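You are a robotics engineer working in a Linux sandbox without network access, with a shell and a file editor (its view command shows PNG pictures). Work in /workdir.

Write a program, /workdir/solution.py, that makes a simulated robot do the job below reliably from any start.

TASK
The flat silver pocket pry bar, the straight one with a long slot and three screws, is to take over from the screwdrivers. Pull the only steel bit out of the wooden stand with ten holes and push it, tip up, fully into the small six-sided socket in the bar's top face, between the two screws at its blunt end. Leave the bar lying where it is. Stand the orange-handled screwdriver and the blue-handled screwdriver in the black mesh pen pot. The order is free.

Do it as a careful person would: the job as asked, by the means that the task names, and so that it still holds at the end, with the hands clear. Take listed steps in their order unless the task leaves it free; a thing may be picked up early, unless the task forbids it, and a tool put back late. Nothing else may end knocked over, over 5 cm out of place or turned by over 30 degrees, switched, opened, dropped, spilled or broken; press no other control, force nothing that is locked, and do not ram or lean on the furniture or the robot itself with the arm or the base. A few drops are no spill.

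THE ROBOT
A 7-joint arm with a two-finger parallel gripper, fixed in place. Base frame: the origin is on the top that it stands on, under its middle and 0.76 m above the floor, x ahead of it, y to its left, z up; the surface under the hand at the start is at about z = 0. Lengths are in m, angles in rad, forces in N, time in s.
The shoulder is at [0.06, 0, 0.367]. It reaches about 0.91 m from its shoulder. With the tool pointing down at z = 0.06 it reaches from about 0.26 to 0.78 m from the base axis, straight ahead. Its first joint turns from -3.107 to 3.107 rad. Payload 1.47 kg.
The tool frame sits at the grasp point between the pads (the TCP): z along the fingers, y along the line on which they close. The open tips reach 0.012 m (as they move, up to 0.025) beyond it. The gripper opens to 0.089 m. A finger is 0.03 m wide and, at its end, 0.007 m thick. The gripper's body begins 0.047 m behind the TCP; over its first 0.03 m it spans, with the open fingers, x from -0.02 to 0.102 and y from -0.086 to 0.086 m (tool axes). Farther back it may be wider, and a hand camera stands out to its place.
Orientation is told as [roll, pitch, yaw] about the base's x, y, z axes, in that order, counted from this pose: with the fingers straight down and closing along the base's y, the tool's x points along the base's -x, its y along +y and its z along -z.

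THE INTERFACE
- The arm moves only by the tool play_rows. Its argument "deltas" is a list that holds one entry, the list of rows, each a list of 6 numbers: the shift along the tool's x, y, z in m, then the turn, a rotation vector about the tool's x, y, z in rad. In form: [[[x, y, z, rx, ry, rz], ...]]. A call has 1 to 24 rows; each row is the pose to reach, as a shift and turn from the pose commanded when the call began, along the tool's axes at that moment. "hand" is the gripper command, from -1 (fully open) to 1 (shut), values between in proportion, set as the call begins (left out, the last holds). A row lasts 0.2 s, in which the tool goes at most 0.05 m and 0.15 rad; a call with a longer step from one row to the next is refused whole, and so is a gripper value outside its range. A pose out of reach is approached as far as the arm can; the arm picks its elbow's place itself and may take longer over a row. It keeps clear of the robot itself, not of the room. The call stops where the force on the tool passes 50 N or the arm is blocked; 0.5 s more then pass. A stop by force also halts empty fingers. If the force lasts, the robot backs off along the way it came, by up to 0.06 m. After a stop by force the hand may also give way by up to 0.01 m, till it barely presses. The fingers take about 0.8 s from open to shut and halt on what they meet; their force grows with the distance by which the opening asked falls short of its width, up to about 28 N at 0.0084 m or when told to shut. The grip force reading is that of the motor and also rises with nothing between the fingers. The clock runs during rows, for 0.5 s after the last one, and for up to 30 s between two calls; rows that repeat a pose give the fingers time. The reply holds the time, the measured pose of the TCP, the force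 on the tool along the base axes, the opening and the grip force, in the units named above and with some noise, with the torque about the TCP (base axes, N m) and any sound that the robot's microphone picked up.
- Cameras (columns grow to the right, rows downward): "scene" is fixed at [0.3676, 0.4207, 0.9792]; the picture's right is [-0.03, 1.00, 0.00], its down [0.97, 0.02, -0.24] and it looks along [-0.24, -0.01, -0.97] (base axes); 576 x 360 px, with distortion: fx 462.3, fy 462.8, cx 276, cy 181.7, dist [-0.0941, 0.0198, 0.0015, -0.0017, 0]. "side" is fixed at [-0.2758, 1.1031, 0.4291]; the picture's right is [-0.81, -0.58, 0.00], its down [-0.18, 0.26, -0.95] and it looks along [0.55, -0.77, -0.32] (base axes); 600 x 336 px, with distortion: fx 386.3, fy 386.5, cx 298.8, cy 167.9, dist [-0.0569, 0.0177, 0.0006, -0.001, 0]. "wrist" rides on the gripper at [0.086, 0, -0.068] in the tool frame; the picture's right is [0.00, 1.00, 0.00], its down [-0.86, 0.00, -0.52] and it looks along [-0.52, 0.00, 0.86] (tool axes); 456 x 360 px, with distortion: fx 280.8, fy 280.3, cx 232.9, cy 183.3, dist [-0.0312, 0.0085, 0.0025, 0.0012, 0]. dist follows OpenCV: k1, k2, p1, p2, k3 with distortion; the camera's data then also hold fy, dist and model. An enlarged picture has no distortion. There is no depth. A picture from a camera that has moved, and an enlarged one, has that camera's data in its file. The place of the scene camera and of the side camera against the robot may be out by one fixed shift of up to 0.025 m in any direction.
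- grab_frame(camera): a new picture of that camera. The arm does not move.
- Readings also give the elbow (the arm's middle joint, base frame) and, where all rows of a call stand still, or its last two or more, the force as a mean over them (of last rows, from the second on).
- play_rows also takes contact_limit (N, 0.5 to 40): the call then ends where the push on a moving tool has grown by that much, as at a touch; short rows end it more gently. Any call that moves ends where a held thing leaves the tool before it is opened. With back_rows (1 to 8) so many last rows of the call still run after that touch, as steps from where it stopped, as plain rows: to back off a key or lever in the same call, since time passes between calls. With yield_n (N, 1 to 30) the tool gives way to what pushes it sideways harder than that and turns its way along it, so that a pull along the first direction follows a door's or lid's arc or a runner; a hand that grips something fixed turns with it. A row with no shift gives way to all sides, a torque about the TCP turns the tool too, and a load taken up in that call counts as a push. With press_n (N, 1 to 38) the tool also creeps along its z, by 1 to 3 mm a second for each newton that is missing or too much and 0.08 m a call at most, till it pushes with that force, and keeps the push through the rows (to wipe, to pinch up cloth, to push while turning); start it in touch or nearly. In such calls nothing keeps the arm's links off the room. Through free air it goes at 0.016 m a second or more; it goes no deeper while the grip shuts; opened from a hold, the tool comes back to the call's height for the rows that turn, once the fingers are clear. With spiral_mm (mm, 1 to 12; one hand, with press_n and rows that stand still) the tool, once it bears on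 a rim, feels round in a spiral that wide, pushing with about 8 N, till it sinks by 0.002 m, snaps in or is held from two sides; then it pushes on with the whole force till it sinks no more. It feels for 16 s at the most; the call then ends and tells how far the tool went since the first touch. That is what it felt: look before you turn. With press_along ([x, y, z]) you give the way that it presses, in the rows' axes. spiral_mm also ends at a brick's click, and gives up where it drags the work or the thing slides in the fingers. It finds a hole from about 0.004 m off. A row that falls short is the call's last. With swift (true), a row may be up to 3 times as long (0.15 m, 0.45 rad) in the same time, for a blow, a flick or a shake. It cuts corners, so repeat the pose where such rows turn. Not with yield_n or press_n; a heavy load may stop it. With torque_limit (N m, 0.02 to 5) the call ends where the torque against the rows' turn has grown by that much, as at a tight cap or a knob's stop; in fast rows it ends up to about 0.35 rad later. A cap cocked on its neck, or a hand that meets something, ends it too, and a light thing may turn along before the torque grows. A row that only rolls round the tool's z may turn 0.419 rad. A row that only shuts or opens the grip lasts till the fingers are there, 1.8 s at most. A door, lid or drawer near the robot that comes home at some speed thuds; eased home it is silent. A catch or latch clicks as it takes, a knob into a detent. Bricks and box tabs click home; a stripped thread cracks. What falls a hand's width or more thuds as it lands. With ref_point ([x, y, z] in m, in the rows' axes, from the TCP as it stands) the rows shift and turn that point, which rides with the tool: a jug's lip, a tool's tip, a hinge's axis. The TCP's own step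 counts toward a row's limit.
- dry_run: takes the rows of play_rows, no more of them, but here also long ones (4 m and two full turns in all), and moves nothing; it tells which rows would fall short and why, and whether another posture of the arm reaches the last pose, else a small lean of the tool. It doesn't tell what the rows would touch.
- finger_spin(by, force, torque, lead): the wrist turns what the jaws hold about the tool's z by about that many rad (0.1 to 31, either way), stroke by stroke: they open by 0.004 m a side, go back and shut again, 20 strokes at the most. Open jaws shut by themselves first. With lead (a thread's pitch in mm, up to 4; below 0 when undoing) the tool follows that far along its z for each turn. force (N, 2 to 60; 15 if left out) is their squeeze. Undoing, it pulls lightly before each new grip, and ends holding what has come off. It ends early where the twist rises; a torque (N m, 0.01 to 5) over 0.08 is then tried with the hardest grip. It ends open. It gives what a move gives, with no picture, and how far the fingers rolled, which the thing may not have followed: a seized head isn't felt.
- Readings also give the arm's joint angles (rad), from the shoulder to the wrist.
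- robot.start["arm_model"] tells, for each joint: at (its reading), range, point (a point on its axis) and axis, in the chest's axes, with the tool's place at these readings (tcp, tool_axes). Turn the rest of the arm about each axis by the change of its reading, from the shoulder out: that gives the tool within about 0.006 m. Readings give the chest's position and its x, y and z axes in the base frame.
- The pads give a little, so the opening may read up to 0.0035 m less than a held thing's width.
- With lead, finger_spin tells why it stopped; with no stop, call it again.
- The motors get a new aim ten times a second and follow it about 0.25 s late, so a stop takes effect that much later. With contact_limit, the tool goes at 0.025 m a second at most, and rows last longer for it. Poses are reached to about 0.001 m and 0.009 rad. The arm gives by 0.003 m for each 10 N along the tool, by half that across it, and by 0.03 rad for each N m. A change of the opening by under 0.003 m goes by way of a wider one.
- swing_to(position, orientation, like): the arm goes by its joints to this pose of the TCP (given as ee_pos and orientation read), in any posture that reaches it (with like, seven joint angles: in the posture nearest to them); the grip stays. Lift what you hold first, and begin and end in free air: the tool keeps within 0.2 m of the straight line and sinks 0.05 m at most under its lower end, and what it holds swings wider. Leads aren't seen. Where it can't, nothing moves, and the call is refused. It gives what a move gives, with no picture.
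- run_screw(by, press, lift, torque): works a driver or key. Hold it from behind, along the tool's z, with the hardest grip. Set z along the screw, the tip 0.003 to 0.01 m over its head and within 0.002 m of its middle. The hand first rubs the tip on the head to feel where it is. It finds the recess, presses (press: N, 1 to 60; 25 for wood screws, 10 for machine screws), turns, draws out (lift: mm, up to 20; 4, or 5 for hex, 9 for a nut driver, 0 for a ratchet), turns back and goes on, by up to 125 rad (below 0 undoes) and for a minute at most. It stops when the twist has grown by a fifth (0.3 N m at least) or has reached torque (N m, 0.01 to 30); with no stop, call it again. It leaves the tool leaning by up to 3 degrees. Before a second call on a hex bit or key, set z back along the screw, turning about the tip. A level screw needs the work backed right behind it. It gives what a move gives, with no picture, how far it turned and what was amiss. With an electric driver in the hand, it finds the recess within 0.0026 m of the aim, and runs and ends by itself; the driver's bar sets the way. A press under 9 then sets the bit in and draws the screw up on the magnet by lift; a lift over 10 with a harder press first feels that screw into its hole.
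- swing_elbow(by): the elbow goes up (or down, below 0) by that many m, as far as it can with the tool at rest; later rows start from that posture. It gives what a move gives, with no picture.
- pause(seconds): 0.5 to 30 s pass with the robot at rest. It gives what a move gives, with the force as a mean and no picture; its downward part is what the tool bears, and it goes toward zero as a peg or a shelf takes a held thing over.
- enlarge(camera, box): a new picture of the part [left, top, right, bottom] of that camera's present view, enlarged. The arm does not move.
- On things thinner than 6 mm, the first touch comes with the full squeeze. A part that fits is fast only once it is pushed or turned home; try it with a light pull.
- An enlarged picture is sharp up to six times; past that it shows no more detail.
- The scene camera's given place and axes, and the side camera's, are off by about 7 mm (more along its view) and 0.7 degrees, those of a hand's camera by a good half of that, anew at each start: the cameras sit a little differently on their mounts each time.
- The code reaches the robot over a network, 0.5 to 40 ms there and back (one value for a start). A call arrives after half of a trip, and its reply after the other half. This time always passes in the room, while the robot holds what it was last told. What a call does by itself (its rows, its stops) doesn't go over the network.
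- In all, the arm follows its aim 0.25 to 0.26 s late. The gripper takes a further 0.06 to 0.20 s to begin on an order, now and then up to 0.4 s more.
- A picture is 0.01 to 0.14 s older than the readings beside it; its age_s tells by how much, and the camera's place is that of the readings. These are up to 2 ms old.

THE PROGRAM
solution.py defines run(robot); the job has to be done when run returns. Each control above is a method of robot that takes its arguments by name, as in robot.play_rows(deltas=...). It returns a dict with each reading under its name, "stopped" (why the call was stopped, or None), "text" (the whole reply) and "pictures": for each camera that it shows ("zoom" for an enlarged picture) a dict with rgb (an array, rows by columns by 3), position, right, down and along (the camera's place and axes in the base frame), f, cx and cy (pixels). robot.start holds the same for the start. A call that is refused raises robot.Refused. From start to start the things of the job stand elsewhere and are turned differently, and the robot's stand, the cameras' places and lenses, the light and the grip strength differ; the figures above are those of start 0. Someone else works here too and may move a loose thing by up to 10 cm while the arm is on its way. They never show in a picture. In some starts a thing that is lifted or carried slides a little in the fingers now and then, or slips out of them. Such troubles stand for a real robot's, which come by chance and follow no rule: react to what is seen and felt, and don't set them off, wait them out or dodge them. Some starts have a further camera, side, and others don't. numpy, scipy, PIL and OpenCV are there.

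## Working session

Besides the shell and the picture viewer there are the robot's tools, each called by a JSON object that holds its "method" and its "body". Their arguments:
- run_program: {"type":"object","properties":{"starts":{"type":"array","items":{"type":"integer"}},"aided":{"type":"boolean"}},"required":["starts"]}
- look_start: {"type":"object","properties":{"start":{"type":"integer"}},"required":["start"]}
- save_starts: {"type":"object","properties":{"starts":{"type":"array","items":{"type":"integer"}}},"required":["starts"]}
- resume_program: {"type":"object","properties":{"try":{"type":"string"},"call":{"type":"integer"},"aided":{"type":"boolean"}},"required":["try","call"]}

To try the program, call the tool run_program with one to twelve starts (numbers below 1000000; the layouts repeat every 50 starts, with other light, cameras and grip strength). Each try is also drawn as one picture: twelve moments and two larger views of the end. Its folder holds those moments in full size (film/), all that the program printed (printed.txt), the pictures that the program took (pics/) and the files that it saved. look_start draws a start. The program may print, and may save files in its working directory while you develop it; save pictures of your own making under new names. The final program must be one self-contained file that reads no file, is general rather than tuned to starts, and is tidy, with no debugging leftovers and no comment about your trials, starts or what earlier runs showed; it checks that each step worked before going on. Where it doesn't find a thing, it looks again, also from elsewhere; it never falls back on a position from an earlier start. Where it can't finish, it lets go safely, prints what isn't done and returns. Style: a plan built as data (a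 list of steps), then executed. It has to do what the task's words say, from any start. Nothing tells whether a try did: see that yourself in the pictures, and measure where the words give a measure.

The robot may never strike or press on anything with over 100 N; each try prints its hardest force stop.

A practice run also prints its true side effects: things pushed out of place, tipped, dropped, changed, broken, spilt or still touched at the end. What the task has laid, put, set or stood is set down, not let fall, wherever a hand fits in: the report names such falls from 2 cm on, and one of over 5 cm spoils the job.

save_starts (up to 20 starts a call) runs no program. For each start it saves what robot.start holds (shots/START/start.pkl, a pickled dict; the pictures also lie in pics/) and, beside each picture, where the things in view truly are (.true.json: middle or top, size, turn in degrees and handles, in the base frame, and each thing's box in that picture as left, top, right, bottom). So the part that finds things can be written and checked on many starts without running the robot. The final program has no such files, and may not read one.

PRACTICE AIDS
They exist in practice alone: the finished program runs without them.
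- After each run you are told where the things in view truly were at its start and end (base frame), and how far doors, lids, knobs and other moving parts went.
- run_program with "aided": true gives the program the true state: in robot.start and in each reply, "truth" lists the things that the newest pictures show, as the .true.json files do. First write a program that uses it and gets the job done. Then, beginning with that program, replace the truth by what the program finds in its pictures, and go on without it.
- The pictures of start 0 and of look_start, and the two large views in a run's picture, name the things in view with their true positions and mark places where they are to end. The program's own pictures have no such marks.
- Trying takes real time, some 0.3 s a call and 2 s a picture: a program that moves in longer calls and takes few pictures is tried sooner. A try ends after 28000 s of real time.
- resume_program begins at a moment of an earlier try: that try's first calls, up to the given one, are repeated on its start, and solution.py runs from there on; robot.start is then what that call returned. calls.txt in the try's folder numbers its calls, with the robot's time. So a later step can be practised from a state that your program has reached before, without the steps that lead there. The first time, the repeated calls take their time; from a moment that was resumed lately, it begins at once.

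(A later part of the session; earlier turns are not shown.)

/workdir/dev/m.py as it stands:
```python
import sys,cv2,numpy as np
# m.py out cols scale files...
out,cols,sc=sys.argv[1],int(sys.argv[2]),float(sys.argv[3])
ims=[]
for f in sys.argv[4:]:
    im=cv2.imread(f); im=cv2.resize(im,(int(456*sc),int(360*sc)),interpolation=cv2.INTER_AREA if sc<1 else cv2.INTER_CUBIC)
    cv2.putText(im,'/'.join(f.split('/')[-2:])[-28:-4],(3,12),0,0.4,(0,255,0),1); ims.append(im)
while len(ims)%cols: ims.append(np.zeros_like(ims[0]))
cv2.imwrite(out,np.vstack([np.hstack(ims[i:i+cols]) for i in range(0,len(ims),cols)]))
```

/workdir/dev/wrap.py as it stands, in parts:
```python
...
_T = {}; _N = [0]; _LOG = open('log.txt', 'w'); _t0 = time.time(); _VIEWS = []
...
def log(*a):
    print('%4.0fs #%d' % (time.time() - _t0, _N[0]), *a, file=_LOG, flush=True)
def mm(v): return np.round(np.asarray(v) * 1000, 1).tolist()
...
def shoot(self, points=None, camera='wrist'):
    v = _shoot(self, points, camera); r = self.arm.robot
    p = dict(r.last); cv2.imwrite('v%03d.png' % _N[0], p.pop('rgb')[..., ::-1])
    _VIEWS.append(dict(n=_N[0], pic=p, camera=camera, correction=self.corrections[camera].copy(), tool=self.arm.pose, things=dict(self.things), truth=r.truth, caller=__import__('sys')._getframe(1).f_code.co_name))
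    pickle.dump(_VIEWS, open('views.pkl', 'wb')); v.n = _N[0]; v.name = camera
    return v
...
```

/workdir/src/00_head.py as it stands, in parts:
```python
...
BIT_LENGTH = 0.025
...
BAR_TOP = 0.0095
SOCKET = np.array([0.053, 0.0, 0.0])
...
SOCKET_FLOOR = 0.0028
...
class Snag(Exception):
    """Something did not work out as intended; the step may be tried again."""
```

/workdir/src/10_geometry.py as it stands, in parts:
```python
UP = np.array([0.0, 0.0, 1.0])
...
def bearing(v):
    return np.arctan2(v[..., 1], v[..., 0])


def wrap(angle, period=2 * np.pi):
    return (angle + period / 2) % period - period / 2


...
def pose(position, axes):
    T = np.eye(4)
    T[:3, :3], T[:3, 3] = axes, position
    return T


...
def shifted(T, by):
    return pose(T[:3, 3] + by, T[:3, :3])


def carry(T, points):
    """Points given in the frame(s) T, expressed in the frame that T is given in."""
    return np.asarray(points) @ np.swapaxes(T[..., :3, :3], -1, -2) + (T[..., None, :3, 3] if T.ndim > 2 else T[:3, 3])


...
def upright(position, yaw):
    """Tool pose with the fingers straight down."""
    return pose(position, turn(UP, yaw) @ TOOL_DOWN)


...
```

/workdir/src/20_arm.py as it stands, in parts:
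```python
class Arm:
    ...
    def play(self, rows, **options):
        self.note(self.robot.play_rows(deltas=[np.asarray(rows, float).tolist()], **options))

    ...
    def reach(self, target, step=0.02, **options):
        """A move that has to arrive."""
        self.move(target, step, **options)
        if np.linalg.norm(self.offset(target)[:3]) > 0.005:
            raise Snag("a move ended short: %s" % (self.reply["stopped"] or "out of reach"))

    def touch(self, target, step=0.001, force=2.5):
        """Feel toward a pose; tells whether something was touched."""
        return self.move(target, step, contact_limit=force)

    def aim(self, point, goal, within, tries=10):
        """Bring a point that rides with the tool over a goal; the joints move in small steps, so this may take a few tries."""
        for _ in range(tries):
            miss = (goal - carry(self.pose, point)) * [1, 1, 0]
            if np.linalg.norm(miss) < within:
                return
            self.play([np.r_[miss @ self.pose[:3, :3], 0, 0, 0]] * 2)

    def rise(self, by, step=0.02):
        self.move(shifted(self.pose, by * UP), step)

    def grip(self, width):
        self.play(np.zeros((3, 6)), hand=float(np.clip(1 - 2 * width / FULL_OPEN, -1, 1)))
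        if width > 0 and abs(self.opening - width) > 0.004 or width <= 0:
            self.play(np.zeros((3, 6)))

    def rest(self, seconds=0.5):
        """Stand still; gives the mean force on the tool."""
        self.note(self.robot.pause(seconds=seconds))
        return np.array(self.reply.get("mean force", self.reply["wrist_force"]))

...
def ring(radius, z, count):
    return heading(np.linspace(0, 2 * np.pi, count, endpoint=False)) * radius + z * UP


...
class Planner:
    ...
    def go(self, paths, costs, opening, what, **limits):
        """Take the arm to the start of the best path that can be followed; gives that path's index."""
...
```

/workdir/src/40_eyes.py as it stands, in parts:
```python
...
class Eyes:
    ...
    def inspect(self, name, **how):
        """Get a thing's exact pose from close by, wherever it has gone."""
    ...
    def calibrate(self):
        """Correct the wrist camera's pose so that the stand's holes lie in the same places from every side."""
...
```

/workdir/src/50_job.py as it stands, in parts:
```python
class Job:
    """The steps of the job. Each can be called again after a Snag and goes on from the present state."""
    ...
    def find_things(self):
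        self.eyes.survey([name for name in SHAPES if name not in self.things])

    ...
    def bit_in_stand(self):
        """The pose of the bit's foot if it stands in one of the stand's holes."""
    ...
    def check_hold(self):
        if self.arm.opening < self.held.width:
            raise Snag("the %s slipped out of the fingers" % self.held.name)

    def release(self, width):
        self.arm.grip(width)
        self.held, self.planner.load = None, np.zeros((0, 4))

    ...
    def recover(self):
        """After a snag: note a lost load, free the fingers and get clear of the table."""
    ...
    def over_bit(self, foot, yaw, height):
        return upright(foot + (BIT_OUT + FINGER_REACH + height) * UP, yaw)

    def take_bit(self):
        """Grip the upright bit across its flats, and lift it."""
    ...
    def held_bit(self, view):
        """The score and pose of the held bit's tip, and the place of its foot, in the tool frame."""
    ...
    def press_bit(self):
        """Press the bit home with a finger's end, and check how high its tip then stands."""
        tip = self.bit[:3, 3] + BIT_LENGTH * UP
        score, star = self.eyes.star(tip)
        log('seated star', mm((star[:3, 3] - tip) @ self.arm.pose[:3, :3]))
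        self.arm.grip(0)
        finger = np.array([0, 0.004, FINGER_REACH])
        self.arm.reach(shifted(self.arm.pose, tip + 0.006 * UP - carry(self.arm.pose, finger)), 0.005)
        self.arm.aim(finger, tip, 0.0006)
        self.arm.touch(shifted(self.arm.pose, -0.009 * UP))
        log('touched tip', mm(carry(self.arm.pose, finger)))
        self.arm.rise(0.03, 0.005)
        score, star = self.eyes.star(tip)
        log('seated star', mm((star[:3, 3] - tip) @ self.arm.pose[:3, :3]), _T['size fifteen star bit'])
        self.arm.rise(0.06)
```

{"method": "run_program", "body": {"starts": [4,6,9], "aided": true}}

```text
start 4: the program ran to its end; ended at 270 s after 229 calls; force stops 0; side effects: bit t15 is still touched; picture: runs/016_start4/film.png
truly, at the start (base frame, m): size fifteen star bit middle [0.111, 0.4, 0.023], turned 0.0 degrees; pry bar side socket top [0.247, 0.603, 0.003], turned -92.0 degrees; cross screwdriver middle [0.194, 0.427, 0.011], turned -92.0 degrees; pen pot middle [0.383, 0.457, 0.049], turned 44.0 degrees; flat screwdriver middle [0.386, 0.681, 0.011], turned -89.0 degrees; bit stand middle [0.124, 0.4, 0.01], turned -90.0 degrees; cross bit middle [0.244, 0.526, 0.006], turned -92.0 degrees; pocket pry bar middle [0.245, 0.55, 0.004], turned -92.0 degrees; pry bar cover plate middle [0.245, 0.562, 0.008], turned -92.0 degrees; flat bit middle [0.245, 0.561, 0.006], turned -92.0 degrees
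truly, at the end (base frame, m): size fifteen star bit middle [0.229, 0.611, 0.029], turned -148.0 degrees; pry bar side socket top [0.228, 0.612, 0.003], turned -80.0 degrees; cross screwdriver middle [0.194, 0.427, 0.011], turned -92.0 degrees; pen pot middle [0.383, 0.457, 0.049], turned 44.0 degrees; flat screwdriver middle [0.386, 0.681, 0.011], turned -89.0 degrees; socket-end screw middle [0.226, 0.621, 0.007], turned -80.0 degrees; notch screw middle [0.232, 0.596, 0.007], turned -80.0 degrees; pry bar cover plate middle [0.235, 0.572, 0.008], turned -80.0 degrees; flat bit middle [0.235, 0.571, 0.006], turned -80.0 degrees; pocket pry bar middle [0.237, 0.56, 0.004], turned -80.0 degrees; cross bit middle [0.241, 0.537, 0.006], turned -80.0 degrees; tip-end screw middle [0.246, 0.512, 0.007], turned -80.0 degrees; bit stand middle [0.123, 0.4, 0.01], turned -90.0 degrees; bunch of keys middle [0.534, 0.59, 0.003], turned -60.0 degrees; steel parts dish middle [0.264, 0.955, 0.021], turned -90.0 degrees; wristwatch middle [0.514, 0.41, 0.005], turned -93.0 degrees
[np.False_, np.False_, np.False_, np.False_, np.False_, np.False_, np.False_]
real 242s, 32 pictures

start 6: the program ran to its end; ended at 259 s after 205 calls; force stops 0; side effects: bit t15 is still touched; picture: runs/016_start6/film.png
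truly, at the start (base frame, m): size fifteen star bit middle [0.44, 0.219, 0.023], turned -45.0 degrees; pry bar side socket top [0.68, 0.266, 0.003], turned -137.0 degrees; cross screwdriver middle [0.583, 0.368, 0.011], turned 119.0 degrees; pen pot middle [0.366, 0.052, 0.049], turned 58.0 degrees; flat screwdriver middle [0.699, 0.139, 0.011], turned -3.0 degrees; threadlocker cap middle [0.534, -0.223, 0.067], turned -125.0 degrees; threadlocker stick middle [0.534, -0.223, 0.034], turned -125.0 degrees; magnetic bit handle middle [0.219, -0.127, 0.011], turned -44.0 degrees; tin lid middle [0.262, -0.332, 0.057], turned -135.0 degrees
truly, at the end (base frame, m): size fifteen star bit middle [0.672, 0.286, 0.029], turned 151.0 degrees; pry bar side socket top [0.671, 0.288, 0.003], turned -126.0 degrees; cross screwdriver middle [0.583, 0.368, 0.011], turned 119.0 degrees; pen pot middle [0.366, 0.052, 0.049], turned 58.0 degrees; flat screwdriver middle [0.699, 0.139, 0.011], turned -3.0 degrees; socket-end screw middle [0.676, 0.295, 0.007], turned -126.0 degrees; notch screw middle [0.663, 0.275, 0.007], turned -126.0 degrees; pry bar cover plate middle [0.648, 0.255, 0.008], turned -126.0 degrees; flat bit middle [0.647, 0.254, 0.006], turned -126.0 degrees; pocket pry bar middle [0.641, 0.246, 0.004], turned -126.0 degrees; cross bit middle [0.627, 0.226, 0.006], turned -126.0 degrees; tip-end screw middle [0.612, 0.206, 0.007], turned -126.0 degrees; bit stand middle [0.45, 0.21, 0.01], turned -135.0 degrees; bunch of keys middle [0.874, 0.054, 0.003], turned -105.0 degrees; steel parts dish middle [0.941, 0.503, 0.021], turned -135.0 degrees; wristwatch middle [0.733, -0.059, 0.005], turned -138.0 degrees
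[np.True_, np.False_, np.False_, np.False_, np.False_, np.False_, np.False_]
real 224s, 26 pictures

start 9: the program ran to its end; ended at 205 s after 162 calls; force stops 0; side effects: none; picture: runs/016_start9/film.png
truly, at the start (base frame, m): size fifteen star bit middle [0.234, 0.261, 0.023], turned -45.0 degrees; pry bar side socket top [0.473, 0.308, 0.003], turned -137.0 degrees; cross screwdriver middle [0.636, 0.386, 0.011], turned -149.0 degrees; pen pot middle [0.409, 0.108, 0.049], turned -120.0 degrees; flat screwdriver middle [0.495, 0.233, 0.011], turned 42.0 degrees; bit stand middle [0.243, 0.252, 0.01], turned -135.0 degrees; cross bit middle [0.417, 0.256, 0.006], turned -137.0 degrees; pry bar cover plate middle [0.444, 0.28, 0.008], turned -137.0 degrees; flat bit middle [0.443, 0.28, 0.006], turned -137.0 degrees; pocket pry bar middle [0.435, 0.272, 0.004], turned -137.0 degrees
truly, at the end (base frame, m): size fifteen star bit middle [0.484, 0.319, 0.015], turned -66.0 degrees; pry bar side socket top [0.484, 0.319, 0.003], turned -138.0 degrees; cross screwdriver middle [0.636, 0.386, 0.011], turned -149.0 degrees; pen pot middle [0.409, 0.108, 0.049], turned -120.0 degrees; flat screwdriver middle [0.495, 0.233, 0.011], turned 42.0 degrees; socket-end screw middle [0.49, 0.324, 0.007], turned -138.0 degrees; notch screw middle [0.472, 0.307, 0.007], turned -138.0 degrees; pry bar cover plate middle [0.453, 0.291, 0.008], turned -138.0 degrees; flat bit middle [0.453, 0.291, 0.006], turned -138.0 degrees; pocket pry bar middle [0.445, 0.283, 0.004], turned -138.0 degrees; cross bit middle [0.427, 0.267, 0.006], turned -138.0 degrees; tip-end screw middle [0.408, 0.25, 0.007], turned -138.0 degrees; bit stand middle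 [0.243, 0.252, 0.01], turned -135.0 degrees; bunch of keys middle [0.667, 0.096, 0.003], turned -105.0 degrees; wallet middle [0.781, 0.167, 0.009], turned -128.0 degrees; steel parts dish middle [0.735, 0.545, 0.021], turned -135.0 degrees
SNAG latched
[np.False_, np.True_, np.False_]
real 179s, 24 pictures
```

```bash
cd /workdir; for s in 4 6 9; do echo "== $s"; grep -E "RES|held bit|SNAG" runs/016_start$s/log.txt | sed 's/ F \[[^]]*\]//g; s/ *RES / /' | awk '/#/{printf "\n%s",$0; next}{printf ";%s",$0}' | cut -c1-420 | head -17; echo; done
```

```text
== 4

  61s #19 bias [-0.2, 0.7, 0.0] [86.4, 0.1, -67.5]
  81s #25 held bit 0.46 0.02 [-0.5, 0.3, 10.1] [-0.5, 0.3, 35.1] phase 0.2 true [-0.1, 0.6, 22.1]
  88s #26 moved [-0.3, -0.7, 0.0] -0.2
  88s #26 held bit 0.54 0.85 [-0.5, 0.2, 10.1] [-0.4, 0.1, 35.1] phase 11.9 true [-0.0, 0.8, 22.8]
 103s #26 peck [0, 0] OUT cos 0.5 ; hover [-0.9, 0.3, 0.8] peck [-0.2, 0.6, 0.3] ; hover [-0.0, -0.2, 1.2] peck [0.3, -0.0, 0.5] ; hover [1.0, -0.4, 1.4] peck [0.9, -0.3, 0.6] ; hover [-0.3, -0.1, 1.2] peck [0.4, 0.4, 0.5] ; hover [-0.3, -0.2, 0.5] peck [-0.1, -0.3, 0.5]
 110s #27 moved [0.7, 0.1, 0.0] -0.2
 110s #27 held bit 0.56 0.83 [-0.2, -0.0, 10.1] [-0.0, -0.1, 35.1] phase 11.3 true [-0.1, 0.6, 23.1]
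 129s #27 tilt [0, 0] OUT cos 0.5 ; touch [-2.6, 0.6, 1.0] ; slid [1.8, 0.9, 0.1] ; sunk [2.0, 1.0, 0.1] ; slid [2.3, 0.6, 0.4] ; sunk [3.5, 0.8, 0.2] ; slid [3.7, 0.2, 0.3] ; sunk [4.2, 0.8, 0.4] ; half [3.1, 1.4, 0.4] ; sunk [3.5, 1.3, 0.4] ; straight [4.0, 0.9, 0.4] ; end [4.2, 1.3, 0.4]
 135s #28 moved [-4.9, 1.5, 0.0] 3.5
 135s #28 held bit 0.49 0.58 [-0.2, 0.0, 10.1] [-0.2, -0.1, 35.1] phase 13.8 true [-0.5, 0.3, 23.0]
 151s #28 tilt [0.0, 0.8] OUT cos 0.5 ; touch [-3.5, 1.2, 1.3] ; slid [1.2, 2.0, 1.4] ; sunk [1.3, 1.8, 1.4] ; slid [2.9, 0.7, 1.5] ; sunk [2.9, 0.6, 1.5] ; slid [3.7, 1.4, 1.4] ; sunk [3.7, 1.3, 1.4] ; half [4.0, 1.1, 1.0] ; sunk [3.9, 1.0, 1.0] ; straight [4.8, 1.0, 0.7] ; end [4.2, 0.9, 0.4]
 157s #29 moved [-1.5, 0.4, 0.0] 0.4
 157s #29 held bit 0.66 0.64 [-0.2, 0.1, 10.1] [-0.1, 0.0, 35.1] phase 11.1 true [0.2, 0.0, 22.5]
 172s #29 tilt [0.0, -0.8] OUT cos 0.5 ; touch [-3.5, -1.0, 1.3] ; slid [1.4, -1.2, 1.3] ; sunk [0.7, -1.4, 0.4] ; slid [1.5, -1.1, 0.7] ; sunk [1.5, -1.0, 0.3] ; slid [3.5, -1.3, 0.5] ; sunk [3.7, -1.1, 0.3] ; half [3.5, -1.2, 0.4] ; sunk [3.6, -1.2, 0.4] ; straight [3.8, -0.3, 0.5] ; end [3.5, -0.7, 0.4]
 178s #30 moved [-3.9, 2.7, 0.0] 2.9
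 178s #30 held bit 0.60 0.56 [-0.5, 0.2, 10.1] [-0.4, 0.1, 35.1] phase 11.7 true [0.0, 1.1, 22.8]

== 6

  54s #13 bias [-0.0, -0.6, 0.0] [86.6, -0.1, -67.5]
  75s #19 held bit 0.44 0.02 [0.1, -0.2, 9.7] [0.1, -0.2, 34.7] phase 1.7 true [1.7, -0.9, 21.7]
  82s #20 moved [-0.8, -0.7, 0.0] -0.1
  82s #20 held bit 0.57 0.74 [0.7, -0.2, 9.7] [0.8, -0.0, 34.7] phase 1.6 true [0.9, -0.9, 22.1]
  85s #20 peck [0, 0] IN cos 0.5 ; hover [0.1, -0.0, 0.8] peck [0.4, 0.1, -4.4]
  91s #21 moved [0.5, 0.1, 0.0] -0.0
  91s #21 held bit 0.51 0.66 [0.5, 0.2, 9.7] [0.7, 0.3, 34.7] phase 2.5 true [0.5, -0.6, 22.1]
 108s #21 tilt [0, 0] OUT cos 0.5 ; touch [-2.4, -0.1, 0.6] ; slid [2.0, 0.1, 0.1] ; sunk [2.0, -0.0, 0.0] ; slid [2.7, -0.2, 0.0] ; sunk [2.7, -0.0, -0.1] ; slid [5.1, 0.2, 0.1] ; sunk [5.3, -0.4, 0.1] ; half [4.8, -0.4, -0.3] ; sunk [4.8, -0.4, -0.2] ; straight [5.6, 0.0, 0.5] ; end [5.3, -0.1, 0.1]
 114s #22 moved [-1.5, 5.1, 0.0] 1.6
 114s #22 held bit 0.57 0.58 [0.4, -0.1, 9.7] [0.5, -0.1, 34.7] phase 2.1 true [0.8, -0.3, 22.3]
 132s #22 tilt [0.0, 0.8] OUT cos 0.5 ; touch [-2.8, 0.8, 0.9] ; slid [0.4, 0.0, 0.6] ; sunk [0.7, 0.2, -0.1] ; slid [2.6, -0.3, 0.0] ; sunk [2.8, 0.0, -0.2] ; slid [3.5, 0.9, 0.2] ; sunk [4.0, 0.5, 0.0] ; half [3.3, -0.1, -0.1] ; sunk [3.8, 0.4, -0.6] ; straight [4.5, 1.1, 0.6] ; end [3.7, 0.1, 0.3]
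 137s #23 moved [-1.2, 4.4, 0.0] 0.8
 138s #23 held bit 0.60 0.56 [0.6, -0.3, 9.7] [0.6, -0.3, 34.7] phase 3.7 true [1.1, -0.8, 22.4]
 154s #23 tilt [0.0, -0.8] OUT cos 0.5 ; touch [-3.3, -1.3, 1.1] ; slid [0.2, -1.1, 1.5] ; sunk [0.7, -1.8, 1.0] ; slid [2.4, -1.3, 1.2] ; sunk [2.5, -0.9, 1.2] ; slid [2.4, -1.2, 1.2] ; sunk [3.1, -1.5, 1.4] ; half [3.4, -1.7, 0.7] ; sunk [3.6, -1.8, 0.7] ; straight [4.2, -1.1, 0.4] ; end [3.9, -1.5, 0.4]
 160s #24 moved [-0.4, 4.5, 0.0] 2.6
 160s #24 held bit 0.58 0.59 [0.9, 0.1, 9.7] [1.0, 0.0, 34.7] phase 3.3 true [1.4, -1.0, 22.9]

== 9

  54s #14 bias [0.7, 0.4, 0.0] [86.5, -0.0, -67.6]
  77s #20 held bit 0.51 0.02 [0.4, 0.1, 9.3] [0.4, 0.1, 34.3] phase 0.1 true [0.4, 0.8, 21.3]
  84s #21 moved [-1.1, -0.7, 0.0] 0.0
  84s #21 held bit 0.65 0.89 [0.4, 0.1, 9.3] [0.4, 0.0, 34.3] phase -0.2 true [-0.0, 0.7, 21.4]
 101s #21 peck [0, 0] OUT cos 1.0 ; hover [0.1, -0.1, 1.3] peck [0.1, 0.3, -0.1] ; hover [0.5, 0.3, 1.3] peck [0.4, 0.3, 0.0] ; hover [0.4, 0.4, 1.5] peck [0.1, -0.9, -0.0] ; hover [-0.4, -0.2, 1.0] peck [-0.7, 0.4, -0.1] ; hover [0.3, -0.2, 1.6] peck [-1.0, -0.1, -0.1]
 107s #22 moved [-1.0, -0.0, 0.0] 0.1
 107s #22 held bit 0.67 0.77 [0.5, 0.1, 9.3] [0.4, -0.1, 34.3] phase -0.6 true [0.3, 0.4, 21.9]
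 125s #22 tilt [0, 0] IN cos 1.0 ; touch [-2.8, 0.2, 0.6] ; slid [1.0, 1.8, -0.3] ; sunk [1.6, 1.4, -0.8] ; slid [2.7, -0.3, -0.8] ; sunk [3.2, -0.0, -0.7] ; slid [4.3, -0.2, -1.0] ; sunk [4.4, 0.4, -0.9] ; half [4.4, 1.0, -1.4] ; sunk [4.4, 1.1, -1.8] ; straight [4.4, 1.4, -0.8] ; end [3.0, 1.0, -4.6]
 131s #23 moved [2.8, 3.9, 0.0] -0.1
 131s #23 held bit 0.67 0.79 [0.5, 0.2, 9.3] [0.4, 0.0, 34.3] phase -0.8 true [0.1, 0.7, 21.6]
 148s #23 tilt [0.0, 0.8] OUT cos 1.0 ; touch [-2.1, 1.6, 0.8] ; slid [1.4, 1.4, 1.0] ; sunk [2.5, 0.7, 1.1] ; slid [3.9, 2.2, 1.7] ; sunk [4.5, 1.3, 1.1] ; slid [4.6, 1.4, 1.2] ; sunk [5.7, 1.7, 1.3] ; half [4.9, 2.2, 0.4] ; sunk [5.5, 2.2, 0.4] ; straight [5.5, 0.8, 1.7] ; end [5.7, 1.2, 0.1]
 154s #24 moved [5.3, 3.8, 0.0] -0.5
 154s #24 held bit 0.66 0.78 [0.6, 0.3, 9.3] [0.5, 0.2, 34.3] phase 0.6 true [0.2, 1.0, 21.8]
 171s #24 tilt [0.0, -0.8] IN cos 1.0 ; touch [-3.3, -0.0, 0.8] ; slid [-0.3, -0.2, 1.0] ; sunk [-0.0, -0.5, 0.0] ; slid [1.5, 0.6, 1.1] ; sunk [1.3, -0.8, -1.0] ; slid [2.7, -1.0, -0.1] ; sunk [3.4, -0.5, -0.9] ; half [2.8, -0.4, -1.5] ; sunk [2.9, -0.3, -1.9] ; straight [2.1, 0.1, 0.1] ; end [4.5, -0.4, -6.3]
 174s #24 latched [ 0.08 -0.05 -1.16] [ 0.03 -0.29 -1.14]
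 177s #24 SNAG latched
```

```bash
cd /workdir; for s in 4 6 9; do grep -E "STAR" runs/016_start$s/log.txt | head -6; grep -o "w=[0-9.]*" runs/016_start$s/log.txt | sort | uniq -c | sort -rn | head -4 | tr '\n' ' '; echo; done; python3 dev/m.py dev/v.png 3 1.3 runs/016_start4/v024.png runs/016_start4/v025.png runs/016_start4/v026.png runs/016_start6/v019.png runs/016_start6/v021.png runs/016_start9/v020.png
```

```text
  65s #21 S STAR wrist 21 r=0.0015 p=0.00012 | 0.63 [110.6, 400.3, 35.0] 0.4
  75s #24 S STAR wrist 24 r=0.003 p=0.00012 | 0.67 [110.7, 400.2, 35.0] 0.5
  81s #25 S STAR wrist 25 r=0.0025 p=0.0001 | 0.46 [110.5, 399.9, 35.0] -119.9
  88s #26 S STAR wrist 26 r=0.0025 p=0.0001 | 0.54 [246.2, 602.9, 58.7] -73.8
 110s #27 S STAR wrist 27 r=0.0025 p=0.0001 | 0.56 [246.4, 602.4, 59.0] -73.7
 135s #28 S STAR wrist 28 r=0.0025 p=0.0001 | 0.49 [246.9, 602.4, 57.9] -76.2
    166 w=5.6      14 w=88.7      10 w=17.7       5 w=6.0 
  59s #15 S STAR wrist 15 r=0.0015 p=0.00012 | 0.58 [440.0, 217.8, 35.0] 14.5
  69s #18 S STAR wrist 18 r=0.003 p=0.00012 | 0.62 [439.9, 217.9, 35.0] 14.7
  75s #19 S STAR wrist 19 r=0.0025 p=0.0001 | 0.44 [439.7, 218.9, 35.0] -166.9
  82s #20 S STAR wrist 20 r=0.0025 p=0.0001 | 0.57 [681.0, 266.4, 59.4] -168.5
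  91s #21 S STAR wrist 21 r=0.0025 p=0.0001 | 0.51 [680.2, 264.2, 58.4] -170.0
 114s #22 S STAR wrist 22 r=0.0025 p=0.0001 | 0.57 [681.6, 265.7, 57.6] -169.1
    139 w=5.7      15 w=88.8      14 w=6.0       9 w=17.9 
  59s #16 S STAR wrist 16 r=0.0015 p=0.00012 | 0.53 [234.5, 261.3, 35.0] 15.4
  70s #19 S STAR wrist 19 r=0.003 p=0.00012 | 0.54 [234.4, 261.3, 35.0] 15.3
  77s #20 S STAR wrist 20 r=0.0025 p=0.0001 | 0.51 [234.5, 261.6, 35.0] 135.1
  84s #21 S STAR wrist 21 r=0.0025 p=0.0001 | 0.65 [475.7, 309.1, 59.1] 132.8
 107s #22 S STAR wrist 22 r=0.0025 p=0.0001 | 0.67 [474.3, 307.1, 59.6] 133.7
 131s #23 S STAR wrist 23 r=0.0025 p=0.0001 | 0.67 [473.5, 308.1, 60.3] 133.9
     83 w=5.7      15 w=17.6      14 w=6.0      12 w=88.7 
```

View /workdir/dev/v.png

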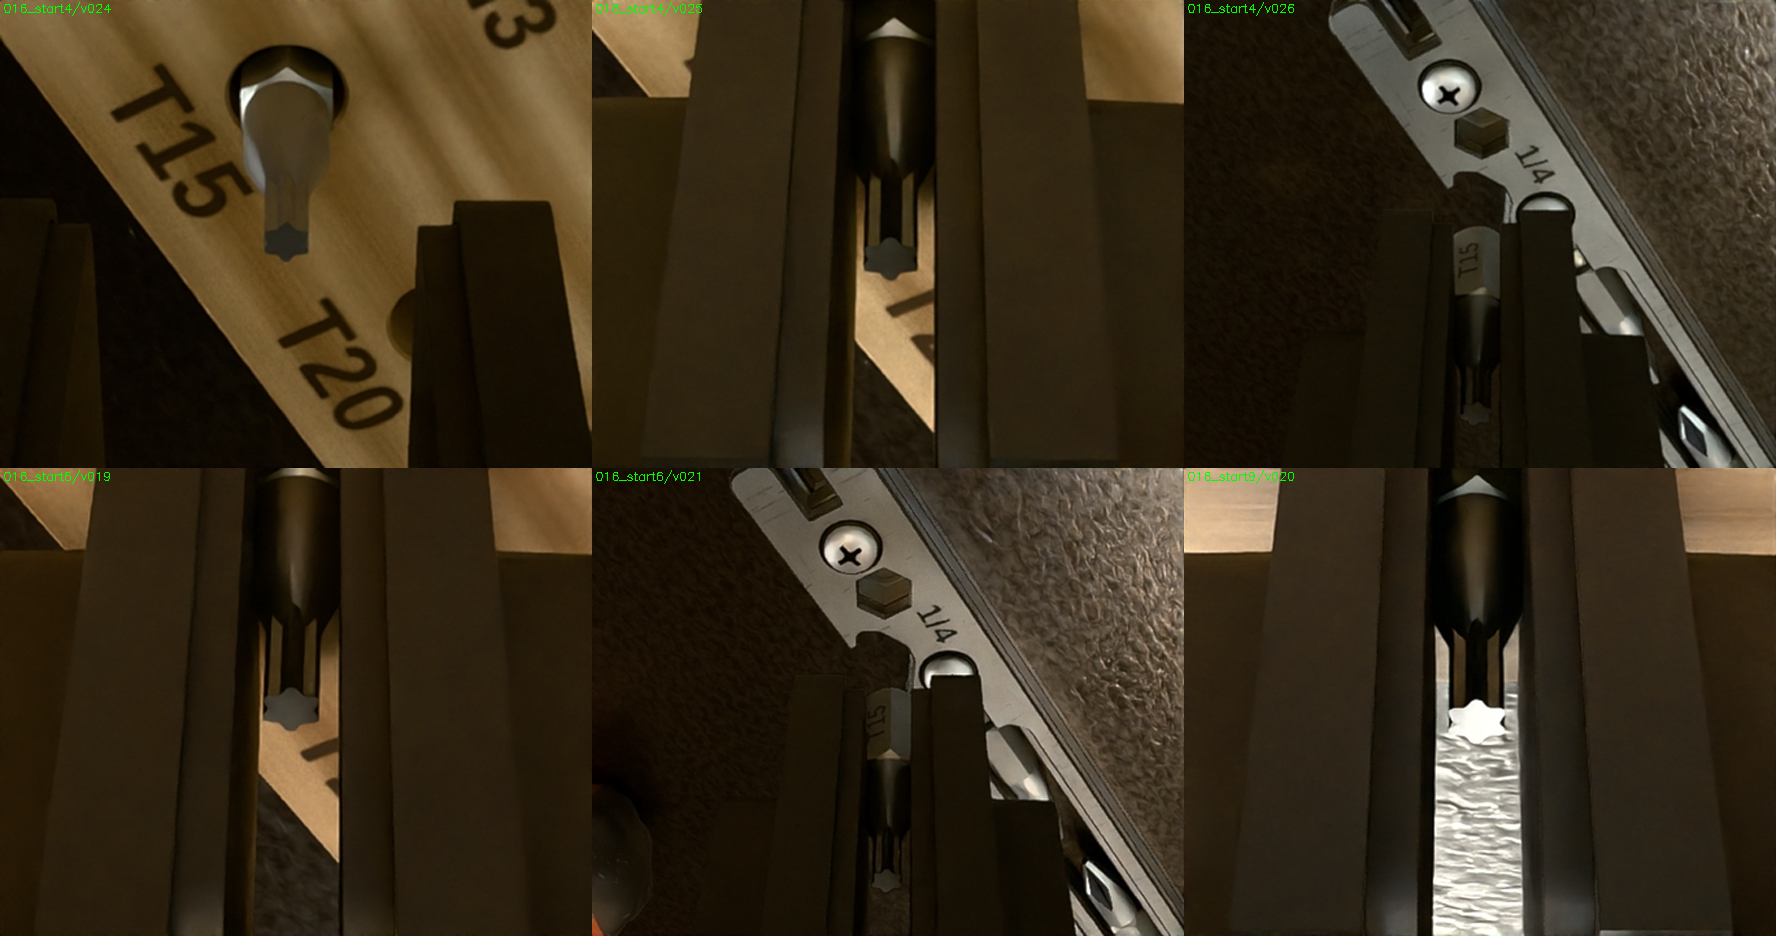

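```bash
cd /workdir; grep -n -B6 -A6 "RES peck" runs/016_start6/log.txt | head -16 | cut -c1-200; grep -n -A8 "#19 held bit" runs/016_start6/log.txt | cut -c1-150; sed -n '50,64p' runs/016_start6/calls.txt | tr '\n' ';'; cat > solution.py <<'EOF'
import cv2, numpy as np, pickle
def run(robot):
    out = []
    for i, row in enumerate([[0,0,0,0,0,0],[0,.0025,0,0,0,0],[0,-.005,0,0,0,0],[0,.0025,0,0,0,0],[.0025,0,0,0,0,0],[-.005,0,0,0,0,0],[.0025,0,0,0,0,0],[0,0,0,0,0,.25],[0,0,0,0,0,-.5],[0,0,0,0,0,.25]]):
        robot.play_rows(deltas=[[(np.array(row) * (k + 1) / 8).tolist() for k in range(8)]])
        o = robot.pause(seconds=0.5)
        print(i, o['ee_pos'], o['orientation'], o['mean force'], o['opening'])
        r = robot.enlarge(camera='wrist', box=[176, 180, 290, 270])
        cv2.imwrite('c%d.png' % i, r['pictures']['zoom']['rgb'][..., ::-1])
        out.append(r['pictures']['zoom'])
    pickle.dump(out, open('c.pkl', 'wb'))
EOF
```

```text
68-  82s #20 RES moved [-0.8, -0.7, 0.0] -0.1
69-  82s #20 S STAR wrist 20 r=0.0025 p=0.0001 | 0.57 [681.0, 266.4, 59.4] -168.5
70-  82s #20 S FOOT wrist 20 r=0.0012 p=0.0001 | 0.74 [681.1, 266.1, 34.4] 13.1
71-  82s #20 held bit 0.57 0.74 [0.7, -0.2, 9.7] [0.8, -0.0, 34.7] phase 1.6 true [0.9, -0.9, 22.1]
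72-  83s #20    play_rows {} t=73.4 [679.1, 265.9, 45.0] w=6.0 F [0.3, 1.0, 0.1] 
73-  85s #20    play_rows {'contact_limit': 1.5} t=75.7 [678.9, 266.2, 39.8] w=6.0 F [0.0, 0.0, -0.4] 
74:  85s #20 RES peck [0, 0] IN cos 0.5 
75-      RES hover [0.1, -0.0, 0.8] F [0.9, -0.5, 0.1] peck [0.4, 0.1, -4.4] F [0.0, 0.0, -0.4]
76-  86s #20    pause {} t=76.7 [678.9, 266.2, 40.0] w=6.0 F [0.19, 0.0, 0.15] 
77-  87s #20    play_rows {'contact_limit': 8.0} t=78.6 [679.6, 265.9, 47.9] w=6.0 F [-0.3, -0.1, 0.0] 
78-  88s #20    pause {} t=79.7 [679.6, 265.9, 47.7] w=6.0 F [0.15, -0.2, 0.2] 
79-  88s #20    play_rows {} t=81.2 [679.5, 264.7, 67.9] w=5.7 F [-0.3, 0.1, 0.6] 
80-  89s #20    pause {} t=82.2 [679.6, 264.8, 68.1] w=5.7 F [0.15, -0.02, 0.01] 
--
222- 170s #24    play_rows {} t=187.8 [676.0, 279.7, 44.9] w=5.7 F [-0.7, -0.2, 0.4] 
223- 170s #24    play_rows {} t=188.7 [676.5, 280.1, 44.6] w=5.7 F [0.5, -0.4, -0.7] 
59:  75s #19 held bit 0.44 0.02 [0.1, -0.2, 9.7] [0.1, -0.2, 34.7] phase 1.7 true [1.7, -0.9, 21.7]
60-  75s #19    play_rows {} t=64.5 [439.8, 219.9, 56.1] w=6.0 F [0.0, 1.1, 0.2] 
61-  76s #19    play_rows {} t=65.7 [439.5, 219.6, 84.8] w=6.0 F [-0.3, -0.3, -0.1] 
62-  77s #19    swing_to {} t=67.3 [577.5, 259.9, 87.3] w=6.0 F [0.4, -0.3, -1.1] 
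63-  78s #19    swing_to {} t=68.7 [680.6, 265.6, 85.8] w=6.0 F [0.1, 1.0, 0.3] 
64-  79s #19    play_rows {} t=70.0 [680.8, 266.6, 69.4] w=6.0 F [-0.1, -0.7, -0.3] 
65-  80s #19    pause {} t=71.0 [680.4, 266.6, 69.1] w=6.0 F [0.24, -0.14, -0.13] 
66-  82s #20 S BLUNT_END wrist 20 r=0.005 p=0.0002 | 0.59 [680.0, 265.2, 9.5] 42.8
67-  82s #20 S MOUTH wrist 20 r=0.0006 p=0.00012 | 0.87 [679.8, 265.3, 9.5] 42.9
50 67.3 s swing_to;51 68.7 s swing_to;52 68.7 s dry_run;53 70.0 s play_rows;54 71.0 s pause;55 71.0 s enlarge;56 73.4 s play_rows;57 75.7 s play_rows;58 76.7 s pause;59 78.6 s play_rows;60 79.7 s pause;61 81.2 s play_rows;62 82.2 s pause;63 82.2 s enlarge;64 84.1 s play_rows;
```

{"method": "resume_program", "body": {"try": "016_start6", "call": 58}}

```text
start 6: the program ran to its end; ended at 109 s after 30 calls; force stops 0; side effects: bit t15 is still touched; picture: runs/017_start6/film.png
truly, at the start (base frame, m): size fifteen star bit middle [0.44, 0.219, 0.023], turned -45.0 degrees; pry bar side socket top [0.68, 0.266, 0.003], turned -137.0 degrees; cross screwdriver middle [0.583, 0.368, 0.011], turned 119.0 degrees; pen pot middle [0.366, 0.052, 0.049], turned 58.0 degrees; flat screwdriver middle [0.699, 0.139, 0.011], turned -3.0 degrees; threadlocker cap middle [0.534, -0.223, 0.067], turned -125.0 degrees; threadlocker stick middle [0.534, -0.223, 0.034], turned -125.0 degrees; magnetic bit handle middle [0.219, -0.127, 0.011], turned -44.0 degrees; tin lid middle [0.262, -0.332, 0.057], turned -135.0 degrees
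truly, at the end (base frame, m): size fifteen star bit middle [0.68, 0.267, 0.022], turned -68.0 degrees; pry bar side socket top [0.68, 0.267, 0.003], turned -137.0 degrees; cross screwdriver middle [0.583, 0.368, 0.011], turned 119.0 degrees; pen pot middle [0.366, 0.052, 0.049], turned 58.0 degrees; flat screwdriver middle [0.699, 0.139, 0.011], turned -3.0 degrees; socket-end screw middle [0.687, 0.272, 0.007], turned -137.0 degrees; pry bar cover plate middle [0.651, 0.239, 0.008], turned -137.0 degrees; flat bit middle [0.65, 0.238, 0.006], turned -137.0 degrees; pocket pry bar middle [0.642, 0.231, 0.004], turned -137.0 degrees; cross bit middle [0.624, 0.215, 0.006], turned -137.0 degrees; tip-end screw middle [0.606, 0.198, 0.007], turned -137.0 degrees; bit stand middle [0.449, 0.21, 0.01], turned -135.0 degrees; bunch of keys middle [0.874, 0.054, 0.003], turned -105.0 degrees; wristwatch middle [0.733, -0.059, 0.005], turned -138.0 degrees; wallet middle [0.987, 0.125, 0.009], turned -128.0 degrees; steel parts dish middle [0.941, 0.503, 0.021], turned -135.0 degrees
0 [0.6793, 0.2664, 0.0437] [0.002, -0.002, -2.92] [0.03, 0.0, 0.31] 0.0062
1 [0.679, 0.2635, 0.0437] [0.002, -0.002, -2.92] [-0.27, 0.07, -0.37] 0.0062
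2 [0.6788, 0.2689, 0.0436] [0.002, -0.002, -2.92] [-0.62, -0.11, 0.13] 0.0062
3 [0.679, 0.2668, 0.0435] [0.002, 0.0, -2.92] [0.44, 0.15, 0.27] 0.0062
4 [0.6809, 0.2668, 0.0434] [0.002, -0.002, -2.92] [-0.15, -0.19, -0.21] 0.0062
5 [0.6771, 0.2654, 0.0438] [0.002, 0.0, -2.92] [0.81, 0.14, 2.63] 0.0062
6 [0.6786, 0.266, 0.0437] [0.002, -0.002, -2.92] [-0.96, -0.17, 3.31] 0.0062
7 [0.6794, 0.2666, 0.0438] [0.0, 0.003, 3.114] [0.07, -0.51, 0.2] 0.0062
8 [0.6794, 0.2661, 0.0436] [0.0, -0.002, -2.674] [0.08, 0.32, 0.23] 0.0062
9 [0.6795, 0.2665, 0.0433] [-0.004, 0.0, -2.918] [0.4, -0.1, 0.01] 0.0062
```

```bash
cd /workdir; cat > dev/ex11.py <<'EOF'


def measure(J, first=False, twist=0.0):
    arm = J.arm
    bar = J.things["bar"]
    mouth, yaws = carry(bar, SOCKET), bearing(bar[:3, 1]) + np.arange(6) * np.pi / 3
    if first:
        paths = [[J.over_bit(mouth, yaw, h) for h in (0.042, 0.024, SOCKET_FLOOR - BAR_TOP)] for yaw in yaws]
        J.planner.go(paths, [0, 1, 1, 0, 1, 1], arm.opening, "the socket", without=("bar",))
    yaw = bearing(-arm.pose[:3, 0]); yaw += wrap(yaws[0] - yaw, np.pi / 3)
    arm.reach(J.over_bit(mouth, yaw, 0.02), 0.005)
    arm.rest(); J.check_hold()
    view = J.eyes.shoot(np.vstack([mouth + ring(0.018, 0, 8), carry(arm.pose @ J.held.pose, ring(0.005, BIT_LENGTH, 4))]))
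    socket = J.socket(view)
    if socket is None: raise Snag('no socket')
    log('RES moved', mm(socket[:3, 3] - mouth), '%.1f' % np.degrees(wrap(bearing(socket[:3, 0]) - bearing(bar[:3, 0]))))
    score, tip, foot = J.held_bit(view)
    return socket, yaw + wrap(bearing(socket[:3, 1]) - yaw, np.pi / 3), foot


def play_test(J, foot):
    arm = J.arm
    for i, row in enumerate([[0,.0025,0,0,0,0],[0,-.005,0,0,0,0],[0,.0025,0,0,0,0],[.0025,0,0,0,0,0],[-.005,0,0,0,0,0],[.0025,0,0,0,0,0],[0,0,0,0,0,.25],[0,0,0,0,0,-.5],[0,0,0,0,0,.25]]):
        arm.play([np.array(row) * (k + 1) / 8 for k in range(8)])
        F = arm.rest()
        if i not in (2, 5, 8):
            v = J.eyes.shoot(carry(arm.pose, foot + ring(0.024, 0, 8)))
            log('RES play', v.n, mm(row), mm(carry(arm.pose, foot)), F @ arm.pose[:3, :3], arm.reply['wrist_torque'])


def run(robot):
    J = Job(robot); arm = J.arm; ins = 0; n = 0
    try:
        J.find_things(); J.calibrate()
        J.bit = J.bit_in_stand(); J.arm.grip(0.018); J.eyes.inspect("bar", distance=0.25); J.take_bit()
        for rnd in range(7):
            socket, yaw, foot = measure(J, rnd == 0)
            R = upright(np.zeros(3), yaw)[:3, :3]; mouth = socket[:3, 3]
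            place = lambda: (carry(arm.pose, foot) - mouth) @ R
            for k in range(4):
                arm.reach(pose(mouth + 0.001 * UP - R @ foot, R), 0.004)
                arm.aim(foot, mouth, 0.0003, 6)
                pre = place(); n += 1
                arm.touch(shifted(arm.pose, (place()[2] - 0.0015) * UP), 0.0005, 1.5)
                log('RES peck', mm(pre), mm(place()), 'IN' if place()[2] > 0.0009 else '')
                if place()[2] > 0.0009:
                    ins += 1
                    if ins == 1:
                        arm.touch(shifted(arm.pose, (place()[2] - 0.003) * UP), 0.0005, 1.5); play_test(J, foot)
                    arm.rise(0.005, 0.001)
                    if arm.rest()[2] < -0.6:
                        arm.touch(shifted(arm.pose, -0.012 * UP), 0.001, 4.0); J.release(0.018); arm.rise(0.05); raise Snag('latched')
                    break
    except Snag as e:
        print('SNAG', e); J.recover()
    print(ins, 'of', n)
EOF
cat src/[0-5]*.py dev/ex11.py dev/wrap.py > solution.py; python3 -c "import ast;ast.parse(open('solution.py').read())"
```

```text
(no output)
```

{"method": "run_program", "body": {"starts": [7,6,9]}}

```text
start 7: the program crashed; ended at 59 s after 45 calls; force stops 0; side effects: bit t15 is still touched; picture: runs/018_start7/film.png
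truly, at the start (base frame, m): size fifteen star bit middle [0.011, 0.4, 0.023], turned 0.0 degrees; pry bar side socket top [0.147, 0.603, 0.003], turned -92.0 degrees; cross screwdriver middle [0.048, 0.65, 0.011], turned 0.0 degrees; pen pot middle [0.242, 0.312, 0.049], turned -9.0 degrees; flat screwdriver middle [0.266, 0.687, 0.011], turned 109.0 degrees; tip-end screw middle [0.143, 0.501, 0.007], turned -92.0 degrees; cross bit middle [0.144, 0.526, 0.006], turned -92.0 degrees; pry bar cover plate middle [0.146, 0.562, 0.008], turned -92.0 degrees; pocket pry bar middle [0.145, 0.55, 0.004], turned -92.0 degrees; flat bit middle [0.146, 0.561, 0.006], turned -92.0 degrees; notch screw middle [0.147, 0.586, 0.007], turned -92.0 degrees; socket-end screw middle [0.147, 0.611, 0.007], turned -92.0 degrees; wristwatch middle [0.414, 0.41, 0.005], turned -93.0 degrees; bit stand middle [0.024, 0.4, 0.01], turned -90.0 degrees; bunch of keys middle [0.434, 0.59, 0.003], turned -60.0 degrees; torch middle [0.504, 0.42, 0.022], turned -86.0 degrees
truly, at the end (base frame, m): size fifteen star bit middle [0.011, 0.4, 0.023], turned -164.0 degrees; pry bar side socket top [0.147, 0.603, 0.003], turned -92.0 degrees; cross screwdriver middle [0.048, 0.65, 0.011], turned 0.0 degrees; pen pot middle [0.242, 0.312, 0.049], turned -9.0 degrees; flat screwdriver middle [0.266, 0.687, 0.011], turned 109.0 degrees; bit stand middle [0.024, 0.4, 0.01], turned -90.0 degrees; cross bit middle [0.144, 0.526, 0.006], turned -92.0 degrees; pocket pry bar middle [0.145, 0.55, 0.004], turned -92.0 degrees; flat bit middle [0.146, 0.561, 0.006], turned -92.0 degrees; pry bar cover plate middle [0.146, 0.562, 0.008], turned -92.0 degrees; magnetic bit handle middle [0.244, 0.065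, 0.011], turned 1.0 degrees; wristwatch middle [0.414, 0.41, 0.005], turned -93.0 degrees
real 76s, 19 pictures
Traceback (most recent call last):
  File "solution.py", line 1004, in run
    try: _run(Spy(robot))
         ~~~~^^^^^^^^^^^^
  File "solution.py", line 937, in run
    J.bit = J.bit_in_stand(); J.arm.grip(0.018); J.eyes.inspect("bar", distance=0.25); J.take_bit()
                                                                                       ~~~~~~~~~~^^
  File "solution.py", line 811, in take_bit
    self.grip_bit(foot)
    ~~~~~~~~~~~~~^^^^^^
  File "solution.py", line 816, in grip_bit
    tip = self.held_bit(self.eyes.shoot(carry(self.arm.pose @ self.held.pose, ring(0.015, BIT_LENGTH, 4))))[1]
          ~~~~~~~~~~~~~^^^^^^^^^^^^^^^^^^^^^^^^^^^^^^^^^^^^^^^^^^^^^^^^^^^^^^^^^^^^^^^^^^^^^^^^^^^^^^^^^^^^
  File "solution.py", line 829, in held_bit
    log('held bit %.2f %.2f' % (score, clear), mm(tip[:3, 3]), mm(foot), 'phase %.1f' % np.degrees(wrap(bearing(tip[:3, 0]), np.pi / 3)), 'true', mm(carry(np.linalg.inv(tool), _T['size fifteen star bit']['centre'])))
                                                                                                                                                                                ~~^^^^^^^^^^^^^^^^^^^^^^^^^
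KeyError: 'size fifteen star bit'

start 6: the program crashed; ended at 68 s after 51 calls; force stops 0; side effects: bit t15 is still touched; picture: runs/018_start6/film.png
truly, at the start (base frame, m): size fifteen star bit middle [0.44, 0.219, 0.023], turned -45.0 degrees; pry bar side socket top [0.68, 0.266, 0.003], turned -137.0 degrees; cross screwdriver middle [0.583, 0.368, 0.011], turned 119.0 degrees; pen pot middle [0.366, 0.052, 0.049], turned 58.0 degrees; flat screwdriver middle [0.699, 0.139, 0.011], turned -3.0 degrees; threadlocker cap middle [0.534, -0.223, 0.067], turned -125.0 degrees; threadlocker stick middle [0.534, -0.223, 0.034], turned -125.0 degrees; magnetic bit handle middle [0.219, -0.127, 0.011], turned -44.0 degrees; tin lid middle [0.262, -0.332, 0.057], turned -135.0 degrees
truly, at the end (base frame, m): size fifteen star bit middle [0.44, 0.218, 0.023], turned -98.0 degrees; pry bar side socket top [0.68, 0.266, 0.003], turned -137.0 degrees; cross screwdriver middle [0.583, 0.368, 0.011], turned 119.0 degrees; pen pot middle [0.366, 0.052, 0.049], turned 58.0 degrees; flat screwdriver middle [0.699, 0.139, 0.011], turned -3.0 degrees; bit stand middle [0.45, 0.209, 0.01], turned -135.0 degrees; cross bit middle [0.624, 0.214, 0.006], turned -137.0 degrees; pocket pry bar middle [0.641, 0.23, 0.004], turned -137.0 degrees; flat bit middle [0.649, 0.237, 0.006], turned -137.0 degrees; pry bar cover plate middle [0.65, 0.238, 0.008], turned -137.0 degrees; wristwatch middle [0.733, -0.059, 0.005], turned -138.0 degrees; magnetic bit handle middle [0.219, -0.127, 0.011], turned -44.0 degrees
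real 81s, 19 pictures
Traceback (most recent call last):
  File "solution.py", line 1004, in run
    try: _run(Spy(robot))
         ~~~~^^^^^^^^^^^^
  File "solution.py", line 937, in run
    J.bit = J.bit_in_stand(); J.arm.grip(0.018); J.eyes.inspect("bar", distance=0.25); J.take_bit()
                                                                                       ~~~~~~~~~~^^
  File "solution.py", line 811, in take_bit
    self.grip_bit(foot)
    ~~~~~~~~~~~~~^^^^^^
  File "solution.py", line 816, in grip_bit
    tip = self.held_bit(self.eyes.shoot(carry(self.arm.pose @ self.held.pose, ring(0.015, BIT_LENGTH, 4))))[1]
          ~~~~~~~~~~~~~^^^^^^^^^^^^^^^^^^^^^^^^^^^^^^^^^^^^^^^^^^^^^^^^^^^^^^^^^^^^^^^^^^^^^^^^^^^^^^^^^^^^
  File "solution.py", line 829, in held_bit
    log('held bit %.2f %.2f' % (score, clear), mm(tip[:3, 3]), mm(foot), 'phase %.1f' % np.degrees(wrap(bearing(tip[:3, 0]), np.pi / 3)), 'true', mm(carry(np.linalg.inv(tool), _T['size fifteen star bit']['centre'])))
                                                                                                                                                                                ~~^^^^^^^^^^^^^^^^^^^^^^^^^
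KeyError: 'size fifteen star bit'

start 9: the program crashed; ended at 65 s after 51 calls; force stops 0; side effects: bit t15 is still touched; picture: runs/018_start9/film.png
truly, at the start (base frame, m): size fifteen star bit middle [0.234, 0.261, 0.023], turned -45.0 degrees; pry bar side socket top [0.473, 0.308, 0.003], turned -137.0 degrees; cross screwdriver middle [0.636, 0.386, 0.011], turned -149.0 degrees; pen pot middle [0.409, 0.108, 0.049], turned -120.0 degrees; flat screwdriver middle [0.495, 0.233, 0.011], turned 42.0 degrees; bit stand middle [0.243, 0.252, 0.01], turned -135.0 degrees; cross bit middle [0.417, 0.256, 0.006], turned -137.0 degrees; pry bar cover plate middle [0.444, 0.28, 0.008], turned -137.0 degrees; flat bit middle [0.443, 0.28, 0.006], turned -137.0 degrees; pocket pry bar middle [0.435, 0.272, 0.004], turned -137.0 degrees
truly, at the end (base frame, m): size fifteen star bit middle [0.234, 0.261, 0.023], turned 36.0 degrees; pry bar side socket top [0.473, 0.308, 0.003], turned -137.0 degrees; cross screwdriver middle [0.636, 0.386, 0.011], turned -149.0 degrees; pen pot middle [0.409, 0.108, 0.049], turned -120.0 degrees; flat screwdriver middle [0.495, 0.233, 0.011], turned 42.0 degrees; bit stand middle [0.243, 0.252, 0.01], turned -135.0 degrees; cross bit middle [0.417, 0.256, 0.006], turned -137.0 degrees; pocket pry bar middle [0.435, 0.272, 0.004], turned -137.0 degrees; pry bar cover plate middle [0.444, 0.28, 0.008], turned -137.0 degrees; wristwatch middle [0.526, -0.017, 0.005], turned -138.0 degrees; magnetic bit handle middle [0.183, -0.162, 0.011], turned -44.0 degrees
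real 87s, 21 pictures
Traceback (most recent call last):
  File "solution.py", line 1004, in run
    try: _run(Spy(robot))
         ~~~~^^^^^^^^^^^^
  File "solution.py", line 937, in run
    J.bit = J.bit_in_stand(); J.arm.grip(0.018); J.eyes.inspect("bar", distance=0.25); J.take_bit()
                                                                                       ~~~~~~~~~~^^
  File "solution.py", line 811, in take_bit
    self.grip_bit(foot)
    ~~~~~~~~~~~~~^^^^^^
  File "solution.py", line 816, in grip_bit
    tip = self.held_bit(self.eyes.shoot(carry(self.arm.pose @ self.held.pose, ring(0.015, BIT_LENGTH, 4))))[1]
          ~~~~~~~~~~~~~^^^^^^^^^^^^^^^^^^^^^^^^^^^^^^^^^^^^^^^^^^^^^^^^^^^^^^^^^^^^^^^^^^^^^^^^^^^^^^^^^^^^
  File "solution.py", line 829, in held_bit
    log('held bit %.2f %.2f' % (score, clear), mm(tip[:3, 3]), mm(foot), 'phase %.1f' % np.degrees(wrap(bearing(tip[:3, 0]), np.pi / 3)), 'true', mm(carry(np.linalg.inv(tool), _T['size fifteen star bit']['centre'])))
                                                                                                                                                                                ~~^^^^^^^^^^^^^^^^^^^^^^^^^
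KeyError: 'size fifteen star bit'
```

```bash
cd /workdir; python3 - <<'EOF'
p='src/50_job.py'; s=open(p).read()
s=s.replace(""", 'true', mm(carry(np.linalg.inv(tool), _T['size fifteen star bit']['centre'])))""",")")
s=s.replace(", _T['size fifteen star bit'])",")")
open(p,'w').write(s)
EOF
grep -n "_T" src/*.py | grep -v "_T[A-Z]"; cat src/[0-5]*.py dev/ex11.py dev/wrap.py > solution.py
```

```text
(no output)
```

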